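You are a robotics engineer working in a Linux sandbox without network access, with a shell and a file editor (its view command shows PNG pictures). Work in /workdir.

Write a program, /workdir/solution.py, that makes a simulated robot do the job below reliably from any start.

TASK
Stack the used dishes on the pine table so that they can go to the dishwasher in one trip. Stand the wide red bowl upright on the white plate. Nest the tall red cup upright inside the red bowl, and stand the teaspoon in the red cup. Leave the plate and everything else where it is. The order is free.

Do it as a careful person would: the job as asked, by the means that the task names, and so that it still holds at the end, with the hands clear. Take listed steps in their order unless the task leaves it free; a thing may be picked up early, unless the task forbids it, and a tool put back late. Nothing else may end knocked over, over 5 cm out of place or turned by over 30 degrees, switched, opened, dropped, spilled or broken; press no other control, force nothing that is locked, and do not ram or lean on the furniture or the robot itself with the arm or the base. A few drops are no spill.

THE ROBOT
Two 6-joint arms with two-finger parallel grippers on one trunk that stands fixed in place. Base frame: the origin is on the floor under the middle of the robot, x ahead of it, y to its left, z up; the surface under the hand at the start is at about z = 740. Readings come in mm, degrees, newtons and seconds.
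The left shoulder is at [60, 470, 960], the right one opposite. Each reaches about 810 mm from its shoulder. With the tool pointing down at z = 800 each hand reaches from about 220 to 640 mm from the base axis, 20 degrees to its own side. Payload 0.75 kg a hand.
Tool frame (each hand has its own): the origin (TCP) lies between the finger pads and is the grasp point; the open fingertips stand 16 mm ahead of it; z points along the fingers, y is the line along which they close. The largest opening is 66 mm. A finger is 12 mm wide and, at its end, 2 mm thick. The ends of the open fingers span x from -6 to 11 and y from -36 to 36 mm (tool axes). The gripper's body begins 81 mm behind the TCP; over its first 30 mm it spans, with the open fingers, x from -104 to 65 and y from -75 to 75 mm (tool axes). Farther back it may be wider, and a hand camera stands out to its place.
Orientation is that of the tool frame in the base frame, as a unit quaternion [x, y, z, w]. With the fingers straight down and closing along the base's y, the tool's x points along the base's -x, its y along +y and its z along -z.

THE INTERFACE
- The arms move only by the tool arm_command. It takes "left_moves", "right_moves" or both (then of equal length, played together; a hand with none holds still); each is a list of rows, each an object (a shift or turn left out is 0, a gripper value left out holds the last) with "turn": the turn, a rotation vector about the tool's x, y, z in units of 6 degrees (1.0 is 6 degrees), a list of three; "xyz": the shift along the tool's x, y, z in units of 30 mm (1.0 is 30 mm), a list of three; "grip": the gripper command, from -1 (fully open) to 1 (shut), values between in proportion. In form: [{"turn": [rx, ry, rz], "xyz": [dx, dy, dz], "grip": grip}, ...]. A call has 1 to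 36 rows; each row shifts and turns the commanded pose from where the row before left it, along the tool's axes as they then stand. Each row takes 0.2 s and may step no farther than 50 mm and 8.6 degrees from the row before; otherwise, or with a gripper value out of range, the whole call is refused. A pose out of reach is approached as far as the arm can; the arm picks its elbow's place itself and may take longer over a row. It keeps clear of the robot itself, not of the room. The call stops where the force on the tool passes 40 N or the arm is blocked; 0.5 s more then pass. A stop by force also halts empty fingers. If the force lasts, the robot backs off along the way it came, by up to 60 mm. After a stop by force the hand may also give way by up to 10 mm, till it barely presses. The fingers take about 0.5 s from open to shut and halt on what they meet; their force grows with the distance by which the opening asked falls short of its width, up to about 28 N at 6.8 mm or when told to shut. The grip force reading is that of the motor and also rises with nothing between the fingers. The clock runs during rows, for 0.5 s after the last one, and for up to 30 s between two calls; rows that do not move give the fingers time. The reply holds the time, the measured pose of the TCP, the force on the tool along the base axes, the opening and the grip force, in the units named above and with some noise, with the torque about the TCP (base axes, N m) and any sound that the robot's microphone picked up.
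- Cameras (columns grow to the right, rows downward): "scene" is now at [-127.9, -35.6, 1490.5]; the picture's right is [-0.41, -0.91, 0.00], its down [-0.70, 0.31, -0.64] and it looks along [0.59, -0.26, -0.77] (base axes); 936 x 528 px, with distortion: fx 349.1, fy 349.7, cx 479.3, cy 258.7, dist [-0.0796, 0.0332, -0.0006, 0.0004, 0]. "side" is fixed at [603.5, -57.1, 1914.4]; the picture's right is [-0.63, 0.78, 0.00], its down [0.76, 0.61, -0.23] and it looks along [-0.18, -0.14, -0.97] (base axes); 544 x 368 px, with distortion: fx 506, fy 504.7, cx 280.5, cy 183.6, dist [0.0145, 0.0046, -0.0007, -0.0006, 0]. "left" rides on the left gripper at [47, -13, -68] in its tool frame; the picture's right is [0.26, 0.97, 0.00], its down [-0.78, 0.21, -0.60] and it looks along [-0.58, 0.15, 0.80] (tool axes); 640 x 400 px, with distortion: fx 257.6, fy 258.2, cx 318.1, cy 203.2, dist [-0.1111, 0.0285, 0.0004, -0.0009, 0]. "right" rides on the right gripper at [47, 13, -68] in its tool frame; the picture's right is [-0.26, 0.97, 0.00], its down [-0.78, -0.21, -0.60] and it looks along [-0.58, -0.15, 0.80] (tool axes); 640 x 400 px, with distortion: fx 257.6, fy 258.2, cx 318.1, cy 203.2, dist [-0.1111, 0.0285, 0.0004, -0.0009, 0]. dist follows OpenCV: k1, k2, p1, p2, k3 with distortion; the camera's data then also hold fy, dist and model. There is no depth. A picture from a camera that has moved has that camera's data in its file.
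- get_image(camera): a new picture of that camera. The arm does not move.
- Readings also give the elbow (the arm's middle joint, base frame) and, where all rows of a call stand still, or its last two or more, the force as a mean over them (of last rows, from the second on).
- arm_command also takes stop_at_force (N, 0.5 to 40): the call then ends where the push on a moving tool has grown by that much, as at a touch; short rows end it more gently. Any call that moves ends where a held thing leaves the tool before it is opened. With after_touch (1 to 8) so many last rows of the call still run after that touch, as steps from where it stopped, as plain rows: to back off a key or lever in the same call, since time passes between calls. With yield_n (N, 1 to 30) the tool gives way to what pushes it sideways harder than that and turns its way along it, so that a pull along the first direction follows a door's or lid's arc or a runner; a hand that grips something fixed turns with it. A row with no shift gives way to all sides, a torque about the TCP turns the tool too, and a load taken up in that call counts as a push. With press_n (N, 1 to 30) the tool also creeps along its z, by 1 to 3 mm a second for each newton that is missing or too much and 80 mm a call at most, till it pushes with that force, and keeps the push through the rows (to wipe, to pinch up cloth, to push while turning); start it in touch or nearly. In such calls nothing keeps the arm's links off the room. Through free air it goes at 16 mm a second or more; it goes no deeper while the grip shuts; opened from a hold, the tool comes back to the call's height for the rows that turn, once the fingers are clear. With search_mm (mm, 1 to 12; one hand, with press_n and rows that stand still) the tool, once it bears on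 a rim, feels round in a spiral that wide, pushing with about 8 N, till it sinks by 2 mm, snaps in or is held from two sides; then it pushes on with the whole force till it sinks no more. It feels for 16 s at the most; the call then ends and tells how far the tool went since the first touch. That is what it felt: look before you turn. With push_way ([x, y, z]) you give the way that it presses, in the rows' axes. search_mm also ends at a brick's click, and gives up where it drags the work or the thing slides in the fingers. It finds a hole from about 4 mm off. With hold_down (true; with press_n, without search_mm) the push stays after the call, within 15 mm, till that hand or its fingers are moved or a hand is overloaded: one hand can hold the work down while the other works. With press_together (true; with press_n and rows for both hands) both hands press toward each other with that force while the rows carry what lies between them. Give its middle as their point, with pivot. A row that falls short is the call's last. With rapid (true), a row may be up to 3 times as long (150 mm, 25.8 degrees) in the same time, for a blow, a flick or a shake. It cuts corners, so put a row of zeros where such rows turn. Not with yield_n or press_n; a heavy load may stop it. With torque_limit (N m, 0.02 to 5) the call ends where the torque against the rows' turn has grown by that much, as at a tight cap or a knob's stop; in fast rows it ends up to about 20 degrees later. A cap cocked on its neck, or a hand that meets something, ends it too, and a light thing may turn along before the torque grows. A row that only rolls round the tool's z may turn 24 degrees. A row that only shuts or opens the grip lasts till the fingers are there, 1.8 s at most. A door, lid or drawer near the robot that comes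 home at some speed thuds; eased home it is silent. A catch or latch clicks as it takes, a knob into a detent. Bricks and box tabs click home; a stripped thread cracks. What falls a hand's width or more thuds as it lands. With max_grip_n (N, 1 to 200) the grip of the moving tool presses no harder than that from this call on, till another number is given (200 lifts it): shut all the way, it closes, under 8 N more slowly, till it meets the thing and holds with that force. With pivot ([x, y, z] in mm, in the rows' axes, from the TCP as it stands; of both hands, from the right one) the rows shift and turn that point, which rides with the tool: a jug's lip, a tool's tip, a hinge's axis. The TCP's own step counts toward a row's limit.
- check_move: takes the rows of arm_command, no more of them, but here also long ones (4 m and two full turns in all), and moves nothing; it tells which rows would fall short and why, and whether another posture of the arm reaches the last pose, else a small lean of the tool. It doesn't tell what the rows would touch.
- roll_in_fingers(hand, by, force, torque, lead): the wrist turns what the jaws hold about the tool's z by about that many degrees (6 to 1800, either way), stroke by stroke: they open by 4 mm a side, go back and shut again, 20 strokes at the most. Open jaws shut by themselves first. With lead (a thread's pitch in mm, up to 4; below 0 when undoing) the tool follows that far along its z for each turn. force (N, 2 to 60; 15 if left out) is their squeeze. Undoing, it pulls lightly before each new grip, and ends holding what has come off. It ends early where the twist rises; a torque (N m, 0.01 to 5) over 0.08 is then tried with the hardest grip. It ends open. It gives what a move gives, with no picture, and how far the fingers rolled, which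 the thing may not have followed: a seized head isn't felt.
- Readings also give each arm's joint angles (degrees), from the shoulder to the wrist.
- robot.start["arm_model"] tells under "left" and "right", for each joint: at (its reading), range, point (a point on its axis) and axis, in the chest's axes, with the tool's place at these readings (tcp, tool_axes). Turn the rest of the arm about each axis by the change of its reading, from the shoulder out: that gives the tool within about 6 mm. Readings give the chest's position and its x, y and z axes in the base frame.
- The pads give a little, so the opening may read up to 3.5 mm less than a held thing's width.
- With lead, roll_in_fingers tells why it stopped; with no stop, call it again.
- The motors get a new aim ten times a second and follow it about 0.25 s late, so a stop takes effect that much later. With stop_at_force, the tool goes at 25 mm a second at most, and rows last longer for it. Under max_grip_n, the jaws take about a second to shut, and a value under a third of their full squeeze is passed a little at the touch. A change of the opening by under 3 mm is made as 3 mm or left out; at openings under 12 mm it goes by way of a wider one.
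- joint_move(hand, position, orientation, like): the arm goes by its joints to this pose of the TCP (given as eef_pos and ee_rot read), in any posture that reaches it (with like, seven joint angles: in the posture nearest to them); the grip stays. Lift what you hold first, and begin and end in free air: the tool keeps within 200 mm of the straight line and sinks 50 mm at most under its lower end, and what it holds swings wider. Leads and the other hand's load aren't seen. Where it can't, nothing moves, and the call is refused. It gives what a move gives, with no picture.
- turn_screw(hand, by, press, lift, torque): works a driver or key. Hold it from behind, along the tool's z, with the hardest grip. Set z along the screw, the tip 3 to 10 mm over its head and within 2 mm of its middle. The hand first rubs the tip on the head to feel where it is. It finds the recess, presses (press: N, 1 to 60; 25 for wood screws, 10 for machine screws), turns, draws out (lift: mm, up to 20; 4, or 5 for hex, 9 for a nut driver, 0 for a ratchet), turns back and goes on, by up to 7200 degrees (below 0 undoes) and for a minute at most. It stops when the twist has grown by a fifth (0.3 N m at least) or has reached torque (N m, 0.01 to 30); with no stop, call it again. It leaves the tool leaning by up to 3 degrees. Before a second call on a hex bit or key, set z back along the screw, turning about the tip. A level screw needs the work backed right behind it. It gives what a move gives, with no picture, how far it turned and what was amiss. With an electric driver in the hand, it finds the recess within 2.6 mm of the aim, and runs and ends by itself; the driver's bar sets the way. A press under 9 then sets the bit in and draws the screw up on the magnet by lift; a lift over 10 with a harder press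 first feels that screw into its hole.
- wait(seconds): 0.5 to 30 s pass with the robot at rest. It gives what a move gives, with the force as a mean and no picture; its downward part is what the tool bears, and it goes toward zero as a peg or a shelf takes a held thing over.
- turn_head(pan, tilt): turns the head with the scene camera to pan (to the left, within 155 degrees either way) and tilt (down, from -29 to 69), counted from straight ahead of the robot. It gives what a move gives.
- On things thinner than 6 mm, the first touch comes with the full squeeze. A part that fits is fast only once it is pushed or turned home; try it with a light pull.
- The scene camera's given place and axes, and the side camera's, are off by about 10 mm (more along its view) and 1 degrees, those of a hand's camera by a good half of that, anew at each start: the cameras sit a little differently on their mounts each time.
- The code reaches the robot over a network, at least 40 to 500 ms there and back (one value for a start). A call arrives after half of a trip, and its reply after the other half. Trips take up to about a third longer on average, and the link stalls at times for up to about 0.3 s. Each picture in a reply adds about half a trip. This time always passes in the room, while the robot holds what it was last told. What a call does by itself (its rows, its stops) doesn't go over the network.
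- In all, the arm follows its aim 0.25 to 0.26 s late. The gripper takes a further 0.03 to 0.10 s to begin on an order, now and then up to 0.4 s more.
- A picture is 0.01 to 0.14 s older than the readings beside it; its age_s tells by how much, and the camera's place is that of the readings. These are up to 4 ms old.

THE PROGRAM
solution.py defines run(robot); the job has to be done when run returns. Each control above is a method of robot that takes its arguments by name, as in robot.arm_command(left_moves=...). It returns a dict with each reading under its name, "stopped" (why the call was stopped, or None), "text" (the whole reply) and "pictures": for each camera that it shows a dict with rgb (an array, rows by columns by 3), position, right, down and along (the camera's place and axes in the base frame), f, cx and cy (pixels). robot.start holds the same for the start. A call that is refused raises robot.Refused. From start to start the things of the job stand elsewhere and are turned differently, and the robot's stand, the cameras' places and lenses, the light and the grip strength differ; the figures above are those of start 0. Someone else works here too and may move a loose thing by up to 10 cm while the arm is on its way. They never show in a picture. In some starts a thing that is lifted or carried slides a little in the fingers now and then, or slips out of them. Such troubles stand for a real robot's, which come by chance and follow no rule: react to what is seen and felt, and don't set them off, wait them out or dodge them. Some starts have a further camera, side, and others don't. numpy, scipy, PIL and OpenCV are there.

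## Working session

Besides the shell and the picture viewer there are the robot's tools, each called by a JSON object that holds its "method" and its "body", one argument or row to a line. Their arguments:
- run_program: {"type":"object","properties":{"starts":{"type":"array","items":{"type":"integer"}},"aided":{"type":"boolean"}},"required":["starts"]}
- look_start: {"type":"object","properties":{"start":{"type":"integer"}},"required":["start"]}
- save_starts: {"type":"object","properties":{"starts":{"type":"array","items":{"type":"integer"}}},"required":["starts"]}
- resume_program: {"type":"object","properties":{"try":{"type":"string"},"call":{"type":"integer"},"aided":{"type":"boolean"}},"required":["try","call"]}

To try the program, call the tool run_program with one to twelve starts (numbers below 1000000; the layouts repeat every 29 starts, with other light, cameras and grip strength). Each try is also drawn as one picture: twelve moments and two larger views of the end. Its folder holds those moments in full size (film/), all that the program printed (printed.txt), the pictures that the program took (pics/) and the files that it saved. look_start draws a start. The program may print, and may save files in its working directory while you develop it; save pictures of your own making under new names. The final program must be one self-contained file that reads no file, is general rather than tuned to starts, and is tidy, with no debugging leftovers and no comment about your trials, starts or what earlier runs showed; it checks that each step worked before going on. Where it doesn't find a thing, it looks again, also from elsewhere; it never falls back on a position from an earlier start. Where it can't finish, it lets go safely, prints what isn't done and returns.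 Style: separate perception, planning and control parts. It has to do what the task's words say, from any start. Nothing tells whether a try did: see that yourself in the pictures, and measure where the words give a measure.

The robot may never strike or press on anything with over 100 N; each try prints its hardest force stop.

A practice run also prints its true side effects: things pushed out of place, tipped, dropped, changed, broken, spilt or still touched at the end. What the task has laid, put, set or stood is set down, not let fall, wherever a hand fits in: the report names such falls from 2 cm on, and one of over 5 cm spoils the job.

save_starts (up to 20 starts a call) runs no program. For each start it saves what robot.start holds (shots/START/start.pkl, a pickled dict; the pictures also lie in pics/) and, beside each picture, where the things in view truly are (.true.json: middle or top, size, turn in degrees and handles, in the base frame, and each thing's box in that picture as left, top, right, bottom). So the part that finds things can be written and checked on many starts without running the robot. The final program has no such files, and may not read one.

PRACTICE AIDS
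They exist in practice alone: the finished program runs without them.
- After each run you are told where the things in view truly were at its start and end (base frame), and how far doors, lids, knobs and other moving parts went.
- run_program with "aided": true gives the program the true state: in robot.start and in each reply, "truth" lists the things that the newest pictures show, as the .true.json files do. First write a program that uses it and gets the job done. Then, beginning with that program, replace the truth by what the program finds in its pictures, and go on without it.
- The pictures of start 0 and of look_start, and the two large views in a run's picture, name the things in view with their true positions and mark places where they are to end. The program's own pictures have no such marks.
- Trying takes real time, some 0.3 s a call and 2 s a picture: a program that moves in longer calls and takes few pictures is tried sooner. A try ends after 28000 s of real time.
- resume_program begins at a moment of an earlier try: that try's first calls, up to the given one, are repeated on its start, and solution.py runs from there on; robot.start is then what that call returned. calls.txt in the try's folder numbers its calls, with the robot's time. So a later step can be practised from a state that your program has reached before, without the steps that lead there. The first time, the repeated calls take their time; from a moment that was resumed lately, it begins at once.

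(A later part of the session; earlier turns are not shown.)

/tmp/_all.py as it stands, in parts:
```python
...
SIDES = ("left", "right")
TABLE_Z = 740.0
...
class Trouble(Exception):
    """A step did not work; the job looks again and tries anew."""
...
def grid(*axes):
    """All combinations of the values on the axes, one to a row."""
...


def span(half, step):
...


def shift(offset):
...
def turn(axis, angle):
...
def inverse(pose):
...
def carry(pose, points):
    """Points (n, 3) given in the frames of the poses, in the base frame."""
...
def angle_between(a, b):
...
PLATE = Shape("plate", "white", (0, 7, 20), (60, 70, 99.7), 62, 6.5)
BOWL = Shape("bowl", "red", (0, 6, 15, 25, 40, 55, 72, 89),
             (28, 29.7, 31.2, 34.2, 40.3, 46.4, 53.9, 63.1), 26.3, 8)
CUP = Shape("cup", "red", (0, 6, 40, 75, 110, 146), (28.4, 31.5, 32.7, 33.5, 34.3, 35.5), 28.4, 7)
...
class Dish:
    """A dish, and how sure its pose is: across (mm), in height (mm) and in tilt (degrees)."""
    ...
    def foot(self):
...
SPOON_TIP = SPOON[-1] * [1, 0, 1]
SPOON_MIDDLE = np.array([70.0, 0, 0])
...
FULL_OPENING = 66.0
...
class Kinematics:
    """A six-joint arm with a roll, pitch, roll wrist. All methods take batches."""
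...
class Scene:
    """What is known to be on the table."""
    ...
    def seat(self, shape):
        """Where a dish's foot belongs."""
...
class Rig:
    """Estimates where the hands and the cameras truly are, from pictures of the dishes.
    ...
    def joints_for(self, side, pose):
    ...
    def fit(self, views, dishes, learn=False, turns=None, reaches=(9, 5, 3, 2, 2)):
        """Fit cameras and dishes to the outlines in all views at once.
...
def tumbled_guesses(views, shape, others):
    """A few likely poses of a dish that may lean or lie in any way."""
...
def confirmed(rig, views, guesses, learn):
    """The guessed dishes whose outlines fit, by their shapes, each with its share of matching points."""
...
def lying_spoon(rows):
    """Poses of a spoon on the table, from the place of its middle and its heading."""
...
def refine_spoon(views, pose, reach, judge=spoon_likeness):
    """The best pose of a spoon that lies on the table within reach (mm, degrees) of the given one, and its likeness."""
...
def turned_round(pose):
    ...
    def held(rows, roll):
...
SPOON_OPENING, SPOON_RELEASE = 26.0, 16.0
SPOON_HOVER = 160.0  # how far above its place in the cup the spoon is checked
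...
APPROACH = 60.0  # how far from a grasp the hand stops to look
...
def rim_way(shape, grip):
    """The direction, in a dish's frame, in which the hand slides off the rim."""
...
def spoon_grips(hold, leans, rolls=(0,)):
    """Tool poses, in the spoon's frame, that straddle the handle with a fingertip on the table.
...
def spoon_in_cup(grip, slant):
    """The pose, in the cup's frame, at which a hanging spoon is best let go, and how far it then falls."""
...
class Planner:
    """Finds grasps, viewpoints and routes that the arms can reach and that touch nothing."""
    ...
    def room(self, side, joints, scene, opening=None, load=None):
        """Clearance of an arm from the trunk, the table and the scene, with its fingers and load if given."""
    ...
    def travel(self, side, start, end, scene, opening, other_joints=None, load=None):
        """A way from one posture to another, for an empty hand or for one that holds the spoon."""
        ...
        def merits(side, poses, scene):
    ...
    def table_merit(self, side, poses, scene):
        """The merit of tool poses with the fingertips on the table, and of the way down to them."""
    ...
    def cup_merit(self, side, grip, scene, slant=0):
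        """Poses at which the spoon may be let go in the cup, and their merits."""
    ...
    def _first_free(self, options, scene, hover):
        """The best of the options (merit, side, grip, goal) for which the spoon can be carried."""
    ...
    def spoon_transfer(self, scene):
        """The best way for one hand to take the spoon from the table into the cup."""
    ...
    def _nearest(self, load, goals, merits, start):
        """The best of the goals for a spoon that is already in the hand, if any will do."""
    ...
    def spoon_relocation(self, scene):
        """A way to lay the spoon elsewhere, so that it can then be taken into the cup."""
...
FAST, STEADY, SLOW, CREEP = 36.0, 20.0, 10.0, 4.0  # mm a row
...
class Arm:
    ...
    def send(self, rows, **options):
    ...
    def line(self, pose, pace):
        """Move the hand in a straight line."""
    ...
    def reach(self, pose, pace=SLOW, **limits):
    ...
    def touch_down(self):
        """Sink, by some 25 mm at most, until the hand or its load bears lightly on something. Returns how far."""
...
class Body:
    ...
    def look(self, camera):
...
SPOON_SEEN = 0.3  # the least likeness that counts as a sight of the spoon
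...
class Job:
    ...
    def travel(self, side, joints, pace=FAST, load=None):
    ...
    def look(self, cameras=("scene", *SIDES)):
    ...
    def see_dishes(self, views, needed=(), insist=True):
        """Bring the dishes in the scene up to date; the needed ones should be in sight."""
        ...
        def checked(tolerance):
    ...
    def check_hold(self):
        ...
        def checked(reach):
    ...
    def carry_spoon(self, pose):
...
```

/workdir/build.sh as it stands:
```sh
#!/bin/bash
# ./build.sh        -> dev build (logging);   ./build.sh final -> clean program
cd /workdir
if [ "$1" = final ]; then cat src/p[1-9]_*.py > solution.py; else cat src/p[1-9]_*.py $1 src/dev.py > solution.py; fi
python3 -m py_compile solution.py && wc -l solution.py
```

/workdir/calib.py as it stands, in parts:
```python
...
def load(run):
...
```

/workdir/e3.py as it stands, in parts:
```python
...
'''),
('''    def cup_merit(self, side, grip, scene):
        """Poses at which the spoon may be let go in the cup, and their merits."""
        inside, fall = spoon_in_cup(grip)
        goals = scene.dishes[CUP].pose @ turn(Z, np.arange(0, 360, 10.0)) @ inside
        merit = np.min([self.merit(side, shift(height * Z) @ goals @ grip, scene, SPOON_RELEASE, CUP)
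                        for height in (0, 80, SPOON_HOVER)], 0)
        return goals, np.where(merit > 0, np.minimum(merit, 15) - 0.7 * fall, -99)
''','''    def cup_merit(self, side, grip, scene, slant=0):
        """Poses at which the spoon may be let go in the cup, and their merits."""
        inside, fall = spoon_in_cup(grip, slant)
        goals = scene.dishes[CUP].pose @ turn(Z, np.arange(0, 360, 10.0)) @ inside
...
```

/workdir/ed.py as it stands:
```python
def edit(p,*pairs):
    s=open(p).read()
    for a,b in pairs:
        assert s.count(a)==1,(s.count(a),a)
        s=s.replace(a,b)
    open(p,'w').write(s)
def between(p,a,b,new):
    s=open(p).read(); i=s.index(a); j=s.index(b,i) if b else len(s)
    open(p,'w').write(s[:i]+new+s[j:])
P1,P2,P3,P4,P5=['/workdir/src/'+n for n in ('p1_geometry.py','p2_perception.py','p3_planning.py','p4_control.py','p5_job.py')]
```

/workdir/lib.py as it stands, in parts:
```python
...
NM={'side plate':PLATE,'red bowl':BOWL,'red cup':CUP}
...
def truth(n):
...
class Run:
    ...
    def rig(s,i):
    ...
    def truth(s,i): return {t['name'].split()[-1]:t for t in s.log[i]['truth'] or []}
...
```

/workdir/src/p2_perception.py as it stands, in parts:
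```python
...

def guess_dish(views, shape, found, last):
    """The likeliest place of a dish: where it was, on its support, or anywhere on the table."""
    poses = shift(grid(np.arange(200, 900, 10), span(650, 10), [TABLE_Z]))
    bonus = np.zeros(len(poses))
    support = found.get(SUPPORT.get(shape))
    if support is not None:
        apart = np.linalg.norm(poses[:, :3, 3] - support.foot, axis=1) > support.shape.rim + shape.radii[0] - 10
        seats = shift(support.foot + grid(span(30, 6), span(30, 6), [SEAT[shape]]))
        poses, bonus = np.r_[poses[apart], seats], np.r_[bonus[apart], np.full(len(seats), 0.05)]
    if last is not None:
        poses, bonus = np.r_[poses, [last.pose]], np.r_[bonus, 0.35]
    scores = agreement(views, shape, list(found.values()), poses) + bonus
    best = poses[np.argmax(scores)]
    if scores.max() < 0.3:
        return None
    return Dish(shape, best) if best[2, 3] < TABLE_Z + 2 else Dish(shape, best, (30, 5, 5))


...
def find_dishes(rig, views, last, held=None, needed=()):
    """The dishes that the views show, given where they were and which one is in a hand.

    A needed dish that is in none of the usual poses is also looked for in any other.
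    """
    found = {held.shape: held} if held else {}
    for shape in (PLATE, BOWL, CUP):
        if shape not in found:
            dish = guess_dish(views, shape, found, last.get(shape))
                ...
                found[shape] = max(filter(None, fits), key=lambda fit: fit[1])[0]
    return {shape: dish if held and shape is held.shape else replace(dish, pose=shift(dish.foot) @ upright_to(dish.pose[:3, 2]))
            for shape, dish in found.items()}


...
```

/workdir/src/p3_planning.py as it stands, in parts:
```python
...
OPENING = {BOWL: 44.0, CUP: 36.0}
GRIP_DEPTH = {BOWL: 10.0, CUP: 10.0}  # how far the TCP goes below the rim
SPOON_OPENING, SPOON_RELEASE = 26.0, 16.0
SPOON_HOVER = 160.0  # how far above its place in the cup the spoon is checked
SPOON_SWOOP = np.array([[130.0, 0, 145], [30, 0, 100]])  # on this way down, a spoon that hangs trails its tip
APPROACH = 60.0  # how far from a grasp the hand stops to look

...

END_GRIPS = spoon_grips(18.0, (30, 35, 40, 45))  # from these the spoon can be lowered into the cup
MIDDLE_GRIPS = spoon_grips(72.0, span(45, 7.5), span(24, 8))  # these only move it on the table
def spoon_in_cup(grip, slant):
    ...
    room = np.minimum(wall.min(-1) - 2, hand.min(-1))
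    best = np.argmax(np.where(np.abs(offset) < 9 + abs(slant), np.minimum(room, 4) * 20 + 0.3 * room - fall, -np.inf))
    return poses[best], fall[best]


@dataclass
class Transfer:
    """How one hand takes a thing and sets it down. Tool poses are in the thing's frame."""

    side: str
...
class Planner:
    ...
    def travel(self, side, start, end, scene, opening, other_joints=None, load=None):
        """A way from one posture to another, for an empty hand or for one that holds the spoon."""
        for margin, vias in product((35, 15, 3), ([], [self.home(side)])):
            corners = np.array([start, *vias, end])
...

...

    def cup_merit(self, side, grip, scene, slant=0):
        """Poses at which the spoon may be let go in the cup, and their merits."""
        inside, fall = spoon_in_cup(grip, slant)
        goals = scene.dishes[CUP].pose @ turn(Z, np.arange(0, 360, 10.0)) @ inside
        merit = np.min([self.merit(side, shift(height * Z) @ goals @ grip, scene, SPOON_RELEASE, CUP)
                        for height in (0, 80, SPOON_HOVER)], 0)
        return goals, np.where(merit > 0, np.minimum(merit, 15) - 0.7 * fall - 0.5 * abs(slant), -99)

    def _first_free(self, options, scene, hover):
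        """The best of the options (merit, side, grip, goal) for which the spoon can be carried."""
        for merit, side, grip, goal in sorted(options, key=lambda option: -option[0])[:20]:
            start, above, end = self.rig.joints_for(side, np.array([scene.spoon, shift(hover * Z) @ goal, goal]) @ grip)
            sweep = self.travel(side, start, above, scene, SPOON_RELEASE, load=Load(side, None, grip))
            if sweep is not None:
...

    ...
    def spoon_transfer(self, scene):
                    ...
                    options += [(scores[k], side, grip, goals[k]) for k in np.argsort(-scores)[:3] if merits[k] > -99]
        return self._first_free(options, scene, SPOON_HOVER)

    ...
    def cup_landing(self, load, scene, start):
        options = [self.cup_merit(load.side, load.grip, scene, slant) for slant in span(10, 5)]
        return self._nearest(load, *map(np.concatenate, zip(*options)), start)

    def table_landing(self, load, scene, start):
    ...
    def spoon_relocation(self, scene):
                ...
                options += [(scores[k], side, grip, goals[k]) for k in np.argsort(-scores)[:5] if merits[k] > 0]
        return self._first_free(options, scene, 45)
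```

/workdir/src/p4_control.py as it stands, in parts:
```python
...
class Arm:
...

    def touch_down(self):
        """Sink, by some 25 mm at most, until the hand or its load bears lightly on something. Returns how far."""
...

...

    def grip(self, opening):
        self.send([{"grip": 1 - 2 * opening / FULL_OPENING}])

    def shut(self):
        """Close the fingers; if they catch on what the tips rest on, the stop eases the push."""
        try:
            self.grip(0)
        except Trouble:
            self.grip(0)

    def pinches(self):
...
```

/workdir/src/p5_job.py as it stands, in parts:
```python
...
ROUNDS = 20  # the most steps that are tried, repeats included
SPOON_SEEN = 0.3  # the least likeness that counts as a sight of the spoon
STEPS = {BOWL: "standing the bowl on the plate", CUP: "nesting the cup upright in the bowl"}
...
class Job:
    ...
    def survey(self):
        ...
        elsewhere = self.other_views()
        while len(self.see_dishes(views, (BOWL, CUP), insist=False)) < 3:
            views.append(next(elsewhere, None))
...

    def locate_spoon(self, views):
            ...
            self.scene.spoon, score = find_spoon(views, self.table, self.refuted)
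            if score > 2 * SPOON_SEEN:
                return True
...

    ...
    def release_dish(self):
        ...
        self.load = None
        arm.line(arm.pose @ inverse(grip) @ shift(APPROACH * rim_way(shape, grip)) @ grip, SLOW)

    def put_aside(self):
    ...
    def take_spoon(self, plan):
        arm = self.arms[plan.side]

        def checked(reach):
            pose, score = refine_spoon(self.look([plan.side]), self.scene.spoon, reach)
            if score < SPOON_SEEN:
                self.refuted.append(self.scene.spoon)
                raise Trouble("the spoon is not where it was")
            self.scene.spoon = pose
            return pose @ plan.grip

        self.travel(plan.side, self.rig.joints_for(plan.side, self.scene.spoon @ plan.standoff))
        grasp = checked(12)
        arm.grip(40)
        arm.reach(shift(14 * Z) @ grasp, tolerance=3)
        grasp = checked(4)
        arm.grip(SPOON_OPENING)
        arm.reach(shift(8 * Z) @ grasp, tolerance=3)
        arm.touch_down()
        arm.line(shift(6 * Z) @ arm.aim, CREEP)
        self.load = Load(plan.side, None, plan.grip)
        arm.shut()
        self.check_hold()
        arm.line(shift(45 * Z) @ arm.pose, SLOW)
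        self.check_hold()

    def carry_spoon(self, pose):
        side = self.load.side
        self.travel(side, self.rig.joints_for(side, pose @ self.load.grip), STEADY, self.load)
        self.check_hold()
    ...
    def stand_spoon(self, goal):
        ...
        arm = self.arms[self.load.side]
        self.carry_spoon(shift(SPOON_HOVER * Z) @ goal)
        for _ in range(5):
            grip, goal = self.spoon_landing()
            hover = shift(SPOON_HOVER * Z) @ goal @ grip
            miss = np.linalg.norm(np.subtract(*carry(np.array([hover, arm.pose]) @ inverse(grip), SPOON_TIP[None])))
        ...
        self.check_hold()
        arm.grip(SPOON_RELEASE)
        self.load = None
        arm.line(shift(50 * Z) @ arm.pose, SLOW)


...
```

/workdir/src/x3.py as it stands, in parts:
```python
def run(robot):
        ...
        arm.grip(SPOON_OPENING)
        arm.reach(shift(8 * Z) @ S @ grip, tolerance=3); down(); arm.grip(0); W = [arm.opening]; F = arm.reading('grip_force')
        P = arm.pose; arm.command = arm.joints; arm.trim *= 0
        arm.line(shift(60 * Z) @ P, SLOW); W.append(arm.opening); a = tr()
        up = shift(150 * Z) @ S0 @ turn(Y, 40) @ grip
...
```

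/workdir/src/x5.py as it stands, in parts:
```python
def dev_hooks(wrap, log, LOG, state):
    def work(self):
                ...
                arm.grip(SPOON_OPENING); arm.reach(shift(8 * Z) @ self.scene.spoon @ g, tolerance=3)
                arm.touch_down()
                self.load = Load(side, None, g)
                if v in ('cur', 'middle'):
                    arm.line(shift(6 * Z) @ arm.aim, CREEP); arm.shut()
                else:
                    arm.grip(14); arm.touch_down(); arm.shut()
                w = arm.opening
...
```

```bash
cd /workdir
python3 - <<'EOF'
from ed import *
edit(P3,('END_GRIPS = spoon_grips(18.0,','END_GRIPS = spoon_grips(26.0,'),
('''    def cup_merit(self, side, grip, scene, slant=0):
        """Poses at which the spoon may be let go in the cup, and their merits."""
        inside, fall = spoon_in_cup(grip, slant)
        goals = scene.dishes[CUP].pose @ turn(Z, np.arange(0, 360, 10.0)) @ inside
        merit = np.min([self.merit(side, shift(height * Z) @ goals @ grip, scene, SPOON_RELEASE, CUP)
                        for height in (0, 80, SPOON_HOVER)], 0)
        return goals, np.where(merit > 0, np.minimum(merit, 15) - 0.7 * fall - 0.5 * abs(slant), -99)
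''','''    def cup_merit(self, side, grip, scene):
        """Poses at which the spoon may be let go in the cup, and their merits."""
        cup = scene.dishes[CUP]
        insides, falls = map(np.array, zip(*(spoon_in_cup(grip, slant) for slant in SPOON_SLANTS)))
        goals = cup.pose @ turn(Z, np.arange(0, 360, 10.0))[:, None] @ insides
        merit = np.min([self.merit(side, poses @ grip, scene, SPOON_RELEASE, CUP)
                        for poses in (goals, shift(60 * Z) @ goals, over_cup(cup, goals))], 0)
        taste = -0.7 * falls - 0.1 * np.abs(SPOON_SLANTS)
        return goals.reshape(-1, 4, 4), np.where((merit > 0) & (falls < 38), np.minimum(merit, 15) + taste, -99).ravel()
'''),
('''    best = np.argmax(np.where(np.abs(offset) < 9 + abs(slant), np.minimum(room, 4) * 20 + 0.3 * room - fall, -np.inf))
    return poses[best], fall[best]
''','''    best = np.argmax(np.where(np.abs(offset) < 9 + abs(slant), np.minimum(room, 4) * 20 + 0.3 * room - fall, -np.inf))
    return poses[best], fall[best] if room[best] > 2.5 else np.inf


def over_cup(cup, goals):
    """The poses from which the spoon is lowered to the goals, with its tip over the cup's middle."""
    return shift(cup.foot + (CUP.height + 30) * Z - carry(goals, SPOON_TIP[None])[..., 0, :]) @ goals
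'''),
('''SPOON_HOVER = 160.0  # how far above its place in the cup the spoon is checked
''','''SPOON_SLANTS = (-14, -7, 0, 7)  # in the cup; below zero its tip comes under the hand
'''),
('''    def _first_free(self, options, scene, hover):
        """The best of the options (merit, side, grip, goal) for which the spoon can be carried."""
        for merit, side, grip, goal in sorted(options, key=lambda option: -option[0])[:20]:
            start, above, end = self.rig.joints_for(side, np.array([scene.spoon, shift(hover * Z) @ goal, goal]) @ grip)
''','''    def _first_free(self, options, scene, over):
        """The best of the options (merit, side, grip, goal) for which the spoon can be carried to over(goal)."""
        for merit, side, grip, goal in sorted(options, key=lambda option: -option[0])[:20]:
            start, above, end = self.rig.joints_for(side, np.array([scene.spoon, over(goal), goal]) @ grip)
'''),
('return self._first_free(options, scene, SPOON_HOVER)','return self._first_free(options, scene, lambda goal: over_cup(scene.dishes[CUP], goal))'),
('return self._first_free(options, scene, 45)','return self._first_free(options, scene, lambda goal: shift(45 * Z) @ goal)'),
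('''        options = [self.cup_merit(load.side, load.grip, scene, slant) for slant in span(10, 5)]
        return self._nearest(load, *map(np.concatenate, zip(*options)), start)
''','''        return self._nearest(load, *self.cup_merit(load.side, load.grip, scene), start)
'''))
edit(P5,('''        def checked(reach):
            pose, score = refine_spoon(self.look([plan.side]), self.scene.spoon, reach)
            if score < SPOON_SEEN:
                self.refuted.append(self.scene.spoon)
                raise Trouble("the spoon is not where it was")
            self.scene.spoon = pose
            return pose @ plan.grip

        self.travel(plan.side, self.rig.joints_for(plan.side, self.scene.spoon @ plan.standoff))
        grasp = checked(12)
        arm.grip(40)
        arm.reach(shift(14 * Z) @ grasp, tolerance=3)
        grasp = checked(4)
        arm.grip(SPOON_OPENING)
        arm.reach(shift(8 * Z) @ grasp, tolerance=3)
        arm.touch_down()
        arm.line(shift(6 * Z) @ arm.aim, CREEP)
''','''        self.travel(plan.side, self.rig.joints_for(plan.side, self.scene.spoon @ plan.standoff))
        views = self.look([plan.side])
        pose, score = refine_spoon(views, self.scene.spoon, 21)
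        if score < max(SPOON_SEEN, refine_spoon(views, turned_round(self.scene.spoon), 21)[1]):
            self.refuted.append(self.scene.spoon)
            raise Trouble("the spoon does not lie as it seemed to")
        if self.planner.table_merit(plan.side, (pose @ plan.grip)[None], self.scene) < -4:
            raise Trouble("the spoon has moved")
        arm.grip(40)
        arm.reach(shift(14 * Z) @ pose @ plan.grip, tolerance=3)
        pose, score = refine_spoon(self.look([plan.side]), pose, 3)
        if score < SPOON_SEEN / 2:
            raise Trouble("the spoon has moved")
        arm.grip(SPOON_OPENING)
        arm.reach(shift(8 * Z) @ pose @ plan.grip, tolerance=3)
        arm.touch_down()
        arm.ease_off()
'''),
('''        arm = self.arms[plan.side]

        self.travel(plan.side, self.rig.joints_for(plan.side, self.scene.spoon''','''        arm = self.arms[plan.side]
        self.travel(plan.side, self.rig.joints_for(plan.side, self.scene.spoon'''),
('''        arm.touch_down()
        arm.grip(SPOON_OPENING)
        self.load = None
''','''        arm.touch_down()
        arm.ease_off()
        arm.grip(SPOON_OPENING)
        self.load = None
'''),
('self.carry_spoon(shift(SPOON_HOVER * Z) @ goal)','self.carry_spoon(over_cup(self.scene.dishes[CUP], goal))'),
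('hover = shift(SPOON_HOVER * Z) @ goal @ grip','hover = over_cup(self.scene.dishes[CUP], goal) @ grip'),
('SPOON_SEEN = 0.3 ','SPOON_SEEN = 0.28 '),
('if score > 2 * SPOON_SEEN:','if score > 2.1 * SPOON_SEEN:'),
('arm.shut()\n        self.check_hold()\n        arm.line(shift(45','arm.grip(0)\n        self.check_hold()\n        arm.line(shift(45'),
('arm.shut()','arm.grip(0)'))
edit(P4,('''    def grip(self, opening):
        self.send([{"grip": 1 - 2 * opening / FULL_OPENING}])

    def shut(self):
        """Close the fingers; if they catch on what the tips rest on, the stop eases the push."""
        try:
            self.grip(0)
        except Trouble:
            self.grip(0)
''','''    def ease_off(self):
        """Take the push off fingertips that rest on the table, so that they can slide."""
        self.line(shift(5 * Z) @ self.aim, CREEP)

    def grip(self, opening):
        """Move the fingers; if they catch on what the tips rest on, the stop frees them for a second go."""
        rows = [{"grip": 1 - 2 * opening / FULL_OPENING}]
        try:
            self.send(rows)
        except Trouble:
            self.send(rows)
'''))
EOF
cat t8.py; grep -vE "pace|grip [1-9]" runs/018_start64/out.txt | sed -n 20,75p | cut -c1-210
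```

```text
from lib import *
for g in END_GRIPS: P,f=spoon_in_cup(g,0); print(f,carry(P,np.array([SPOON_TIP,[14,0,0]])).ravel(),round(angle_between((P@g)[:3,2],-Z)))
for st in range(29):
    s=start(st); tr=truth(st)
    rig=Rig({k:Kinematics(s['arm_model'][k],np.array(s['chest position'])) for k in SIDES}); P=Planner(rig)
    t=tr['teaspoon']; t0=time.time()
    sc=Scene({sh:Dish(sh,shift([*tr[n]['centre'][:2],740])) for n,sh in NM.items()},lying_spoon([*t['centre'][:2],t['yaw']]),None,grid(np.arange(320,620,40),np.arange(-360,300,40),[740]))
    out=f"{st:2d} {t['centre'][:2]} {t['yaw']:5.0f}"
    def sp():
        p=P.spoon_transfer(sc)
        return f' | spoon {p.side[0]} m{p.merit:4.1f} lean{angle_between(-p.grip[:3,2],Z):3.0f} fall{carry(p.goal,SPOON_TIP[None])[0,2]-7-sc.dishes[CUP].foot[2]:3.0f}' if p else ' | spoon NONE                '
    for sh in (BOWL,CUP):
        out+=sp()
        p=P.dish_transfer(sc.dishes[sh],sc.seat(sh),sc)
        out+=f' | {sh.name} '+(f'{p.side[0]} m{p.merit:4.1f} tilt{angle_between(-p.grip[:3,2],Z):3.0f}' if p else 'NONE')
        sc.dishes[sh]=Dish(sh,shift(sc.seat(sh)))
    out+=sp()
    print(out,f'{time.time()-t0:.1f}s',flush=True)
[  45.7] seat_dish bowl
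[  45.7]    fit ['s14', 'l15', 'r16'] L  | bowl [545.6  50.7 761. ] t2.3 204/221 | plate [ 292.7 -197.5  740. ] t0.2 95/98 | cup [ 490.1 -187.2  740.1] t0.1 213/219
[  45.7] carry_dish
[  51.7]    fit ['s17', 'l18', 'r19'] L  | bowl [ 291.6 -199.3  805.2] t1.6 215/277 | plate [ 292.6 -198.2  740.1] t0.2 62/69 | cup [ 489.9 -187.9  739.9] t0.2 168/175
[  62.0]    fit ['s20', 'l21', 'r22'] L  | bowl [ 291.3 -195.3  753.8] t0.3 213/255 | plate [ 292.9 -198.3  740.1] t0.2 54/59 | cup [ 490.2 -187.9  739.8] t0.2 203/210
[  62.0] set_dish_down
[  65.5]    touch [ 271.1 -148.   828.3] [2.7, -6.2, 4.2] tips 812.7
[  65.5]    fit ['s23', 'l24', 'r25'] L  | bowl [ 293.5 -201.8  753.6] t1.5 210/252 | plate [ 292.9 -198.4  740.2] t0.2 51/55 | cup [ 490.3 -188.1  739.7] t0.2 203/210
[  68.9]    touch [ 271.4 -150.2  822. ] [0.3, -0.8, 8.7] tips 806.5
[  68.9]    fit ['s26', 'l27', 'r28'] L  | bowl [ 294.5 -205.1  747.7] t2.5 214/258 | plate [ 292.6 -198.3  740.2] t0.2 47/50 | cup [ 490.2 -188.   739.6] t0.2 203/210
[  68.9] release_dish
[  73.4] withdraw
[  82.4] survey
[  82.4] other_views
[  82.4]    fit ['s29', 'l30', 'r31'] L  | plate [ 293.7 -199.5  740. ] t0.2 97/114 | bowl [ 276.9 -163.2  747.1] t0.5 317/372 | cup [ 490.6 -189.2  739.6] t0.2 415/426
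[  82.4] move_dish bowl
[  82.4] watch
[  87.9] take_dish bowl
[  92.4]    fit ['s32', 'r33'] L  | plate [561.8 354.8 740. ] t0.0 18/55 | bowl [ 277.1 -163.7  747.4] t0.3 183/199 | cup [ 489.9 -188.4  739.6] t0.2 86/87
[  99.5]    fit ['s34', 'r35'] L  | plate [561.4 354.6 740. ] t0.0 18/55 | bowl [ 277.1 -163.9  746.5] t0.3 142/146 | cup [ 489.  -188.4  739.6] t0.2 113/115
[ 101.5]    right grip 0 -> 1.8 32.5 [ 259.  -109.8  825.3] F [1.0, 4.7, 3.4]
[ 104.4] seat_dish bowl
[ 104.4]    fit ['s36', 'l37', 'r38'] L  | bowl [ 279.8 -168.5  767.1] t2.8 163/241 | plate [561.2 355.2 740. ] t0.0 18/53 | cup [ 489.5 -188.1  739.6] t0.2 171/174
[ 104.4] TROUBLE the plate is not in sight
[ 104.4] PRINT Trying again: the plate is not in sight
[ 104.4] withdraw
[ 104.4] put_aside
[ 109.7] stand_dish
[ 109.7]    fit ['s39', 'l40', 'r41'] L  | bowl [ 279.3 -167.4  770.7] t3.0 213/221 | plate [ 292.7 -199.3  739.9] t0.2 64/64 | cup [ 490.  -188.8  739.6] t0.2 244/250
[ 109.7] carry_dish
[ 116.8]    fit ['s42', 'l43', 'r44'] L  | bowl [ 371.7 -359.9  769.2] t0.5 191/201 | plate [ 292.9 -199.   739.9] t0.2 126/126 | cup [ 490.  -188.8  739.7] t0.2 278/285
[ 120.1] set_dish_down
[ 122.4]    touch [ 347.2 -308.5  822. ] [-1.7, -0.6, 5.0] tips 806.3
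[ 122.4]    fit ['s45', 'l46', 'r47'] L  | bowl [ 368.3 -361.7  740.5] t0.2 172/187 | plate [ 292.9 -199.   739.9] t0.2 123/127 | cup [ 490.1 -188.8  739.8] t0.2 278/285
[ 122.4] release_dish
[ 133.6] survey
[ 133.6] other_views
[ 133.6]    fit ['s48', 'l49', 'r50'] L  | plate [ 293.4 -199.3  740.1] t0.3 156/157 | bowl [ 367.7 -362.3  740.3] t0.2 348/373 | cup [ 490.2 -189.   739.8] t0.2 413/426
[ 133.6] move_dish bowl
[ 133.6] watch
[ 138.8] take_dish bowl
[ 143.1]    fit ['s51', 'r52'] L  | plate [ 293.1 -198.8  740.1] t0.3 86/88 | bowl [ 367.4 -361.8  740.3] t0.2 150/160 | cup [ 489.9 -188.4  739.7] t0.2 139/140
[ 148.4]    fit ['s53', 'r54'] L  | plate [ 292.7 -198.9  740.2] t0.3 71/71 | bowl [ 367.5 -361.5  740.4] t0.2 115/116 | cup [ 489.9 -188.6  739.7] t0.2 139/140
[ 150.4]    right grip 0 -> 1.8 33.0 [ 349.7 -308.6  819.2] F [-1.8, 0.5, 4.8]
[ 152.7] seat_dish bowl
[ 152.7]    fit ['s55', 'l56', 'r57'] L  | bowl [ 367.8 -365.1  761.3] t2.1 189/198 | plate [ 292.4 -198.5  740. ] t0.2 127/149 | cup [ 489.6 -188.2  739.9] t0.3 206/207
[ 152.7] carry_dish
[ 156.8]    fit ['s58', 'l59', 'r60'] L  | bowl [ 296.9 -199.   794.5] t1.3 195/220 | plate [ 292.1 -198.8  739.9] t0.2 93/114 | cup [ 489.5 -188.4  740. ] t0.2 124/133
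[ 163.7]    fit ['s61', 'l62', 'r63'] L  | bowl [ 292.6 -198.4  757. ] t0.2 188/236 | plate [561.8 355.6 740. ] t0.0 18/55 | cup [ 488.9 -187.9  740. ] t0.2 156/158
[ 163.7] TROUBLE the plate is not in sight
[ 163.7] PRINT Trying again: the plate is not in sight
[ 163.7] withdraw
[ 163.7] put_aside
[ 168.6] stand_dish
[ 168.6]    fit ['s64', 'l65', 'r66'] L  | bowl [ 291.2 -199.5  757.4] t0.5 209/224 | plate [ 292.6 -199.1  739.8] t0.2 68/71 | cup [ 489.7 -188.9  740. ] t0.2 229/237
[ 168.6] carry_dish
```

```bash
cd /workdir && awk '$0 ~ /^\[ *(6[2-9]|7[0-9])\./' runs/018_start64/out.txt | grep -v fit | cut -c1-170; grep -vE "pace|grip [1-9]" runs/018_start78/out.txt | grep -B7 -A4 "TROUBLE the bowl is not" | cut -c1-210; for d in runs/018*; do grep -A2 "release_dish" $d/out.txt | grep pace | sed 's/.*off/off/' | cut -c1-30 | tr '\n' '|'; echo; done
```

```text
[  62.0]       l pace10 at [ 270.7 -143.3  829.3] off [ 0.   2.6 -8. ] 0.9deg F [-2.7, 10.0, -5.5] w 1.8
[  62.0] set_dish_down
[  65.5]    touch [ 271.1 -148.   828.3] [2.7, -6.2, 4.2] tips 812.7
[  68.9]    touch [ 271.4 -150.2  822. ] [0.3, -0.8, 8.7] tips 806.5
[  68.9] release_dish
[  71.6]    left grip 44.0 -> 44.1 0.1 [ 271.2 -150.7  821.9] F [5.0, -15.0, 0.6]
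[  73.4]       l pace10 at [ 260.2 -120.8  838.7] off [ -0.7   2.1 -35.3] 1.3deg F [9.1, -25.3, -3.9] w 44.1
[  73.4] withdraw
[  78.1]       l pace36 at [ 322.5  430.4 1062.8] off [  3.6  -2.8 -27.2] 1.4deg F [12.9, 0.8, 3.3] w 44.1
[ 133.3] carry_dish
[ 139.1]    fit ['s44', 'l45', 'r46'] L  | cup [375.6  46.4 885.9] t2.0 222/232 | plate [369.4  46.7 740.6] t0.2 133/146 | bowl [370.9  44.2 746.6] t0.4 214/280
[ 150.0]    fit ['s47', 'l48', 'r49'] L  | cup [371.8  44.6 797.8] t0.4 192/257 | plate [369.6  46.7 740.6] t0.2 133/157
[ 150.0]    fit ['s47', 'l48', 'r49'] -  | cup [372.   45.3 797.7] t0.6 147/165 | plate [369.4  46.7 740.6] t0.2 133/148 | bowl [390.8   0.7 784.3] t33.2 59/201
[ 150.0]    fit ['s47', 'l48', 'r49'] -  | cup [371.8  44.8 797.7] t0.4 141/164 | plate [369.5  46.7 740.6] t0.2 130/145 | bowl [328.6  63.8 805.5] t58.7 57/171
[ 150.0]    fit ['s47', 'l48', 'r49'] -  | cup [371.5  45.2 797.7] t0.6 135/137 | plate [369.6  46.5 740.6] t0.2 133/146 | bowl [317.4  43.8 854.4] t124.9 81/216
[ 150.0]    fit ['s47', 'l48', 'r49'] -  | cup [372.3  46.1 797.6] t0.9 121/133 | plate [369.8  46.7 740.6] t0.2 133/148 | bowl [371.4  90.4 856.5] t121.1 67/212
[ 150.0] TROUBLE the bowl is not in sight
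[ 150.0] PRINT Trying again: the bowl is not in sight
[ 150.0] withdraw
[ 150.0] put_aside
[ 155.4] stand_dish
off [ -5.6   1.9 -10. ] 2.0deg|off [ -3.5  -4.2 -13.8] 2.1deg|
off [ -5.5   0.7 -16.3] 1.9deg|off [  0.4  -2.  -30.1] 2.6deg|off [ 1.2  3.2 -8.8] 1.2deg F |
off [ -1.7  -5.3 -20.8] 2.2deg|off [ -2.   -2.4 -20.4] 2.3deg|
off [ -1.7  -0.  -15.5] 1.7deg|off [ -1.8  -2.1 -26.5] 2.9deg|
off [ -3.6  -1.5 -12.4] 1.8deg|off [ -0.3  -5.1 -14.7] 1.9deg|
off [ -6.4  -1.3 -12.8] 2.1deg|off [ -2.9  -2.1 -15.3] 2.1deg|
off [ -0.7   2.1 -35.3] 1.3deg|off [ -2.8  -6.4 -10.7] 2.3deg|off [-2.3 -4.5 -9.4] 1.8deg F |off [ -6.6  -1.1 -12.8] 2.0deg|off [ -2.5  -1.9 -13.9] 2.0deg|
off [ -0.2  -2.7 -24.6] 1.8deg|off [ -0.8  -1.9 -18.9] 1.7deg|
off [  0.9   4.6 -25. ] 2.5deg|off [ -1.8  -2.1 -26.8] 2.7deg|
off [  2.3   2.  -17.1] 1.3deg|off [ -0.6  -5.4 -24.7] 2.2deg|off [ -2.7  -1.6 -30. ] 2.9deg|
off [  0.7   2.8 -15.7] 1.6deg|off [ -0.5  -1.5 -12.6] 1.4deg|
off [ -1.8  -0.1 -14.6] 1.7deg|off [ -1.4  -2.5 -24.1] 2.6deg|
```

```bash
cd /workdir && python3 - <<'EOF'
from ed import *
edit(P2,('''    if scores.max() < 0.3:
        return None
    return Dish(shape, best) if best[2, 3] < TABLE_Z + 2 else Dish(shape, best, (30, 5, 5))
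''','''    return resting(shape, best) if scores.max() > 0.3 else None
'''),
('''def guess_dish(views, shape, found, last):''','''def resting(shape, pose):
    """A guess at a dish that is in no hand; on the table its height and tilt are sure."""
    return Dish(shape, pose) if pose[2, 3] < TABLE_Z + 2 else Dish(shape, pose, (30, 5, 5))


def guess_dish(views, shape, found, last):'''))
between(P2,'    found = {held.shape: held} if held else {}\n    for shape in (PLATE','    return {shape: dish if held','''    guesses = {held.shape: held} if held else {}
    for shape in (PLATE, BOWL, CUP):
        dish = guesses.get(shape) or guess_dish(views, shape, guesses, last.get(shape))
        if dish is not None:
            guesses[shape] = dish
    found = {shape: dish for shape, (dish, _) in confirmed(rig, views, list(guesses.values()), True).items()}
    for shape in [shape for shape in (PLATE, BOWL, CUP) if shape in needed and shape not in found]:
        others = list(found.values())

        def fits(guesses):
            return list(filter(None, (confirmed(rig, views, others + [guess], False).get(shape) for guess in guesses)))

        in_hand = held is not None and shape is held.shape
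        options = fits([resting(shape, last[shape].pose)] if shape in last and not in_hand else [])
        if not options and shape is not PLATE:
            options = fits(tumbled_guesses(views, shape, others))
        if options:
            found[shape] = max(options, key=lambda fit: fit[1])[0]
''')
edit(P2,('''    A needed dish that is in none of the usual poses is also looked for in any other.''','''    A needed dish that its colour does not give away is tried where it was, then in any other pose.'''))
edit(P3,('GRIP_DEPTH = {BOWL: 10.0, CUP: 10.0}','GRIP_DEPTH = {BOWL: 16.0, CUP: 22.0}'),('APPROACH = 60.0','APPROACH = 72.0'),
('product((35, 15, 3), (','product((45, 25, 3), ('))
edit(P5,('''        arm.line(arm.pose @ inverse(grip) @ shift(APPROACH * rim_way(shape, grip)) @ grip, SLOW)
''','''        arm.rise_to(arm.pose @ inverse(grip) @ shift(APPROACH * rim_way(shape, grip)) @ grip)
'''),
('''        arm.grip(SPOON_OPENING)
        self.load = None
        arm.line(shift(50 * Z) @ arm.pose, SLOW)
''','''        arm.grip(SPOON_OPENING)
        self.load = None
        arm.rise_to(shift(50 * Z) @ arm.pose)
'''),
('''        arm.grip(SPOON_RELEASE)
        self.load = None
        arm.line(shift(50 * Z) @ arm.pose, SLOW)
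''','''        arm.grip(SPOON_RELEASE)
        self.load = None
        arm.rise_to(shift(60 * Z) @ arm.pose)
'''),
('self.see_dishes(views, (BOWL, CUP), insist=False)','self.see_dishes(views, (PLATE, BOWL, CUP), insist=False)'))
edit(P4,('''    def touch_down(self):''','''    def rise_to(self, pose):
        """Leave a thing. The arm trails most on its way up, so it is first seen to rise."""
        self.reach(shift(12 * Z) @ self.pose, tolerance=7)
        self.reach(pose, tolerance=10)

    def touch_down(self):'''))
EOF
sed -i 's/^for g in END_GRIPS: P,f=spoon_in_cup(g,0)/for g in END_GRIPS: P,f=spoon_in_cup(g,-14)/' t8.py; python3 t8.py | cut -c1-220
```

```text
20.0 [ 10.    0.   27.  -24.1   0.  148.7] 49
16.0 [ 10.    0.   23.  -24.4   0.  144.6] 44
12.0 [ 10.    0.   19.  -24.7   0.  140.5] 39
8.0 [ 10.    0.   15.  -24.9   0.  136.5] 34
20.0 [ 10.    0.   27.  -24.1  -0.  148.7] 49
16.0 [ 10.    0.   23.  -24.4  -0.  144.6] 44
12.0 [ 10.    0.   19.  -24.7  -0.  140.5] 39
8.0 [ 10.    0.   15.  -24.9  -0.  136.5] 34
 0 [269.0, -46.0]  -169 | spoon NONE                 | bowl r m20.7 tilt 28 | spoon NONE                 | cup r m23.8 tilt  2 | spoon NONE                 0.1s
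 1 [297.0, 295.0]    36 | spoon NONE                 | bowl l m21.4 tilt 28 | spoon NONE                 | cup r m15.3 tilt 30 | spoon NONE                 0.1s
 2 [277.0, 72.0]    88 | spoon NONE                 | bowl r m14.0 tilt 28 | spoon NONE                 | cup r m25.0 tilt  2 | spoon NONE                 0.1s
 3 [319.0, 227.0]   -10 | spoon NONE                 | bowl l m15.2 tilt 28 | spoon NONE                 | cup r m25.0 tilt  2 | spoon NONE                 0.2s
 4 [325.0, 164.0]   133 | spoon NONE                 | bowl l m15.6 tilt 28 | spoon NONE                 | cup r m15.3 tilt 30 | spoon l m-5.2 lean 30 fall 22 0.3s
 5 [484.0, 187.0]    12 | spoon NONE                 | bowl r m21.4 tilt 28 | spoon NONE                 | cup r m25.0 tilt  2 | spoon l m12.3 lean 40 fall 20 0.9s
 6 [276.0, 181.0]  -159 | spoon NONE                 | bowl l m10.4 tilt 28 | spoon NONE                 | cup r m25.0 tilt  2 | spoon l m 4.9 lean 30 fall 28 1.2s
 7 [320.0, 210.0]   -62 | spoon NONE                 | bowl r m11.1 tilt 28 | spoon NONE                 | cup r m25.0 tilt  2 | spoon NONE                 0.2s
 8 [349.0, 278.0]    18 | spoon NONE                 | bowl l m20.6 tilt 28 | spoon NONE                 | cup r m24.0 tilt  2 | spoon l m-1.6 lean 30 fall 20 0.3s
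 9 [310.0, 73.0]  -143 | spoon NONE                 | bowl r m21.8 tilt 28 | spoon NONE                 | cup r m25.0 tilt  2 | spoon l m 8.3 lean 40 fall 20 1.0s
10 [376.0, 142.0]    -9 | spoon NONE                 | bowl r m18.3 tilt 28 | spoon NONE                 | cup r m25.0 tilt  2 | spoon l m13.8 lean 35 fall 16 0.6s
11 [377.0, 226.0]  -179 | spoon l m-13.7 lean 30 fall 32 | bowl l m14.9 tilt 28 | spoon l m-13.7 lean 30 fall 32 | cup r m25.0 tilt  2 | spoon l m 6.4 lean 30 fall 20 0.9s
12 [484.0, 59.0]   106 | spoon NONE                 | bowl r m11.4 tilt 28 | spoon NONE                 | cup r m25.0 tilt  2 | spoon NONE                 0.1s
13 [588.0, 218.0]   -54 | spoon l m 5.3 lean 35 fall 24 | bowl r m19.7 tilt 28 | spoon l m 5.3 lean 35 fall 24 | cup r m15.3 tilt 30 | spoon l m15.5 lean 45 fall 10 0.9s
14 [391.0, 343.0]   -81 | spoon NONE                 | bowl l m16.0 tilt 28 | spoon NONE                 | cup r m20.8 tilt 15 | spoon l m15.5 lean 45 fall  8 1.3s
15 [477.0, 43.0]   148 | spoon NONE                 | bowl r m15.7 tilt 28 | spoon NONE                 | cup r m13.5 tilt 30 | spoon NONE                 0.2s
16 [424.0, 257.0]   -79 | spoon NONE                 | bowl l m24.4 tilt 28 | spoon NONE                 | cup r m16.3 tilt 15 | spoon l m16.0 lean 45 fall  8 1.2s
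17 [312.0, 53.0]  -135 | spoon NONE                 | bowl l m 8.4 tilt 28 | spoon NONE                 | cup r m15.3 tilt 30 | spoon l m 5.0 lean 40 fall 28 0.8s
18 [363.0, 46.0]    42 | spoon r m10.1 lean 45 fall  8 | bowl r m20.8 tilt 28 | spoon r m10.1 lean 45 fall  8 | cup r m25.0 tilt  2 | spoon r m 8.4 lean 45 fall  8 0.9s
19 [305.0, 106.0]    33 | spoon NONE                 | bowl l m14.4 tilt 28 | spoon NONE                 | cup r m25.0 tilt  2 | spoon NONE                 0.2s
20 [294.0, 286.0]   110 | spoon l m-5.2 lean 30 fall 34 | bowl l m17.1 tilt 28 | spoon l m-17.2 lean 35 fall 24 | cup r m16.9 tilt 15 | spoon l m-1.5 lean 30 fall 20 0.6s
21 [372.0, 199.0]   109 | spoon NONE                 | bowl l m24.0 tilt 28 | spoon NONE                 | cup r m25.0 tilt  2 | spoon l m 2.8 lean 30 fall 20 0.5s
22 [337.0, 155.0]   123 | spoon NONE                 | bowl r m14.4 tilt 28 | spoon NONE                 | cup r m22.0 tilt 15 | spoon NONE                 0.2s
23 [385.0, 245.0]  -103 | spoon NONE                 | bowl l m 9.9 tilt 28 | spoon NONE                 | cup r m25.0 tilt  2 | spoon l m16.4 lean 45 fall  8 1.1s
24 [349.0, 47.0]   -88 | spoon NONE                 | bowl r m13.4 tilt 28 | spoon NONE                 | cup r m25.0 tilt  2 | spoon l m 1.6 lean 35 fall 30 0.9s
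25 [322.0, 79.0]    89 | spoon r m12.4 lean 35 fall 16 | bowl l m22.1 tilt 28 | spoon NONE                 | cup r m25.0 tilt  2 | spoon NONE                 0.4s
26 [670.0, 214.0]    95 | spoon NONE                 | bowl r m10.5 tilt 28 | spoon NONE                 | cup r m22.0 tilt 15 | spoon NONE                 0.2s
27 [353.0, 57.0]    59 | spoon r m 0.3 lean 30 fall 20 | bowl r m19.0 tilt 28 | spoon r m 0.3 lean 30 fall 20 | cup r m25.0 tilt  2 | spoon r m 0.5 lean 30 fall 20 0.4s
28 [272.0, 359.0]   -88 | spoon NONE                 | bowl l m20.1 tilt 28 | spoon NONE                 | cup r m16.5 tilt 15 | spoon NONE                 0.2s
```

```bash
cd /workdir && python3 - <<'EOF'
from ed import *
edit(P3,('''    def cup_merit(self, side, grip, scene):''','''    def cup_merit(self, side, grip, scene, most_fall=21):'''),
('(falls < 38)','(falls < most_fall)'),
('*self.cup_merit(load.side, load.grip, scene), start)','*self.cup_merit(load.side, load.grip, scene, most_fall=37), start)'))
EOF
cat > t30.py <<'EOF'
from lib import *
for st in range(29):
    s=start(st); tr=truth(st)
    rig=Rig({k:Kinematics(s['arm_model'][k],np.array(s['chest position'])) for k in SIDES}); P=Planner(rig)
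    t=tr['teaspoon']; t0=time.time()
    sc=Scene({sh:Dish(sh,shift([*tr[n]['centre'][:2],740])) for n,sh in NM.items()},lying_spoon([*t['centre'][:2],t['yaw']]),None,grid(np.arange(330,620,40),np.arange(-360,220,40),[740]))
    for sh in (BOWL,CUP): sc.dishes[sh]=Dish(sh,shift(sc.seat(sh)))
    out=f"{st:2d} {t['centre'][:2]} {t['yaw']:5.0f}"
    p=P.spoon_transfer(sc)
    if not p:
        q=P.spoon_relocation(sc)
        if q: sc.spoon=q.goal; out+=f' reloc {q.side[0]} {carry(q.goal,SPOON_MIDDLE[None])[0,:2]}'; p=P.spoon_transfer(sc)
    out+=f' | spoon {p.side[0]} m{p.merit:4.1f} lean{angle_between(-p.grip[:3,2],Z):3.0f} fall{carry(p.goal,SPOON_TIP[None])[0,2]-7-sc.dishes[CUP].foot[2]:3.0f}' if p else ' | NONE'
    print(out,f'{time.time()-t0:.1f}s',flush=True)
EOF
python3 t30.py; ./build.sh
```

```text
 0 [269.0, -46.0]  -169 reloc r [330. -40.] | spoon r m15.3 lean 45 fall  8 2.4s
 1 [297.0, 295.0]    36 reloc l [450. 200.] | spoon l m16.0 lean 45 fall  8 2.1s
 2 [277.0, 72.0]    88 reloc l [370. 160.] | spoon l m16.4 lean 40 fall 14 1.9s
 3 [319.0, 227.0]   -10 reloc l [410. 200.] | spoon l m16.5 lean 45 fall  8 1.7s
 4 [325.0, 164.0]   133 reloc l [370. 120.] | spoon r m15.3 lean 45 fall  8 2.1s
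 5 [484.0, 187.0]    12 | spoon l m12.3 lean 40 fall 20 0.3s
 6 [276.0, 181.0]  -159 | spoon l m 1.7 lean 40 fall 20 0.5s
 7 [320.0, 210.0]   -62 reloc l [330. 200.] | spoon l m10.0 lean 40 fall 20 2.0s
 8 [349.0, 278.0]    18 | spoon l m-1.6 lean 30 fall 20 0.1s
 9 [310.0, 73.0]  -143 | spoon l m 8.3 lean 40 fall 20 0.3s
10 [376.0, 142.0]    -9 | spoon l m13.8 lean 35 fall 16 0.2s
11 [377.0, 226.0]  -179 | spoon l m 6.4 lean 30 fall 20 0.2s
12 [484.0, 59.0]   106 reloc l [370.   0.] | spoon r m14.9 lean 40 fall 12 1.9s
13 [588.0, 218.0]   -54 | spoon l m15.5 lean 45 fall 10 0.3s
14 [391.0, 343.0]   -81 | spoon l m15.5 lean 45 fall  8 0.4s
15 [477.0, 43.0]   148 reloc l [330. -40.] | spoon r m15.3 lean 45 fall  8 1.9s
16 [424.0, 257.0]   -79 | spoon l m16.0 lean 45 fall  8 0.4s
17 [312.0, 53.0]  -135 | spoon l m-2.1 lean 40 fall 20 0.4s
18 [363.0, 46.0]    42 | spoon r m 8.4 lean 45 fall  8 0.4s
19 [305.0, 106.0]    33 reloc l [370. 160.] | spoon l m16.3 lean 40 fall 14 1.8s
20 [294.0, 286.0]   110 | spoon l m-1.5 lean 30 fall 20 0.1s
21 [372.0, 199.0]   109 | spoon l m 2.8 lean 30 fall 20 0.2s
22 [337.0, 155.0]   123 reloc l [370. 160.] | spoon l m17.3 lean 40 fall 12 2.0s
23 [385.0, 245.0]  -103 | spoon l m16.4 lean 45 fall  8 0.3s
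24 [349.0, 47.0]   -88 reloc l [370. 120.] | spoon r m14.9 lean 45 fall  8 2.4s
25 [322.0, 79.0]    89 reloc l [370. 160.] | spoon l m13.5 lean 35 fall 18 2.0s
26 [670.0, 214.0]    95 reloc l [410. 120.] | spoon l m16.5 lean 45 fall 10 1.9s
27 [353.0, 57.0]    59 | spoon r m 0.5 lean 30 fall 20 0.1s
28 [272.0, 359.0]   -88 reloc l [410. 200.] | spoon l m16.5 lean 45 fall  8 2.0s
1992 solution.py
```

{"method": "run_program", "body": {
  "starts": [100,116]
}}

```text
start 100: the program ran to its end; ended at 341 s after 237 calls; force stops 0; side effects: none; picture: runs/021_start100/film.png
truly, at the start (base frame, mm): red bowl middle [663.0, -194.0, 785.0], turned -97.0 degrees; side plate middle [473.0, 6.0, 750.0], turned 85.0 degrees; red cup middle [354.0, -186.0, 813.0], turned -115.0 degrees; teaspoon middle [588.0, 218.0, 747.0], turned -54.0 degrees
truly, at the end (base frame, mm): red bowl middle [473.0, 2.0, 791.0], turned -120.0 degrees; side plate middle [473.0, 6.0, 750.0], turned 85.0 degrees; red cup middle [471.0, 3.0, 840.0], turned -123.0 degrees; teaspoon middle [482.0, -7.0, 839.0], turned 145.0 degrees
Trying again: the right hand holds nothing
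Done: the bowl is on the plate, the cup in the bowl and the spoon in the cup.

start 116: the program ran to its end; ended at 247 s after 177 calls; force stops 0; side effects: none; picture: runs/021_start116/film.png
truly, at the start (base frame, mm): red bowl middle [544.0, -100.0, 785.0], turned -105.0 degrees; side plate middle [333.0, -312.0, 750.0], turned -75.0 degrees; red cup middle [590.0, -322.0, 813.0], turned -136.0 degrees; teaspoon middle [269.0, -46.0, 747.0], turned -169.0 degrees
truly, at the end (base frame, mm): red bowl middle [333.0, -311.0, 791.0], turned -70.0 degrees; side plate middle [333.0, -312.0, 750.0], turned -75.0 degrees; red cup middle [333.0, -311.0, 840.0], turned -156.0 degrees; teaspoon middle [337.0, -313.0, 836.0], turned 130.0 degrees
Done: the bowl is on the plate, the cup in the bowl and the spoon in the cup.
```

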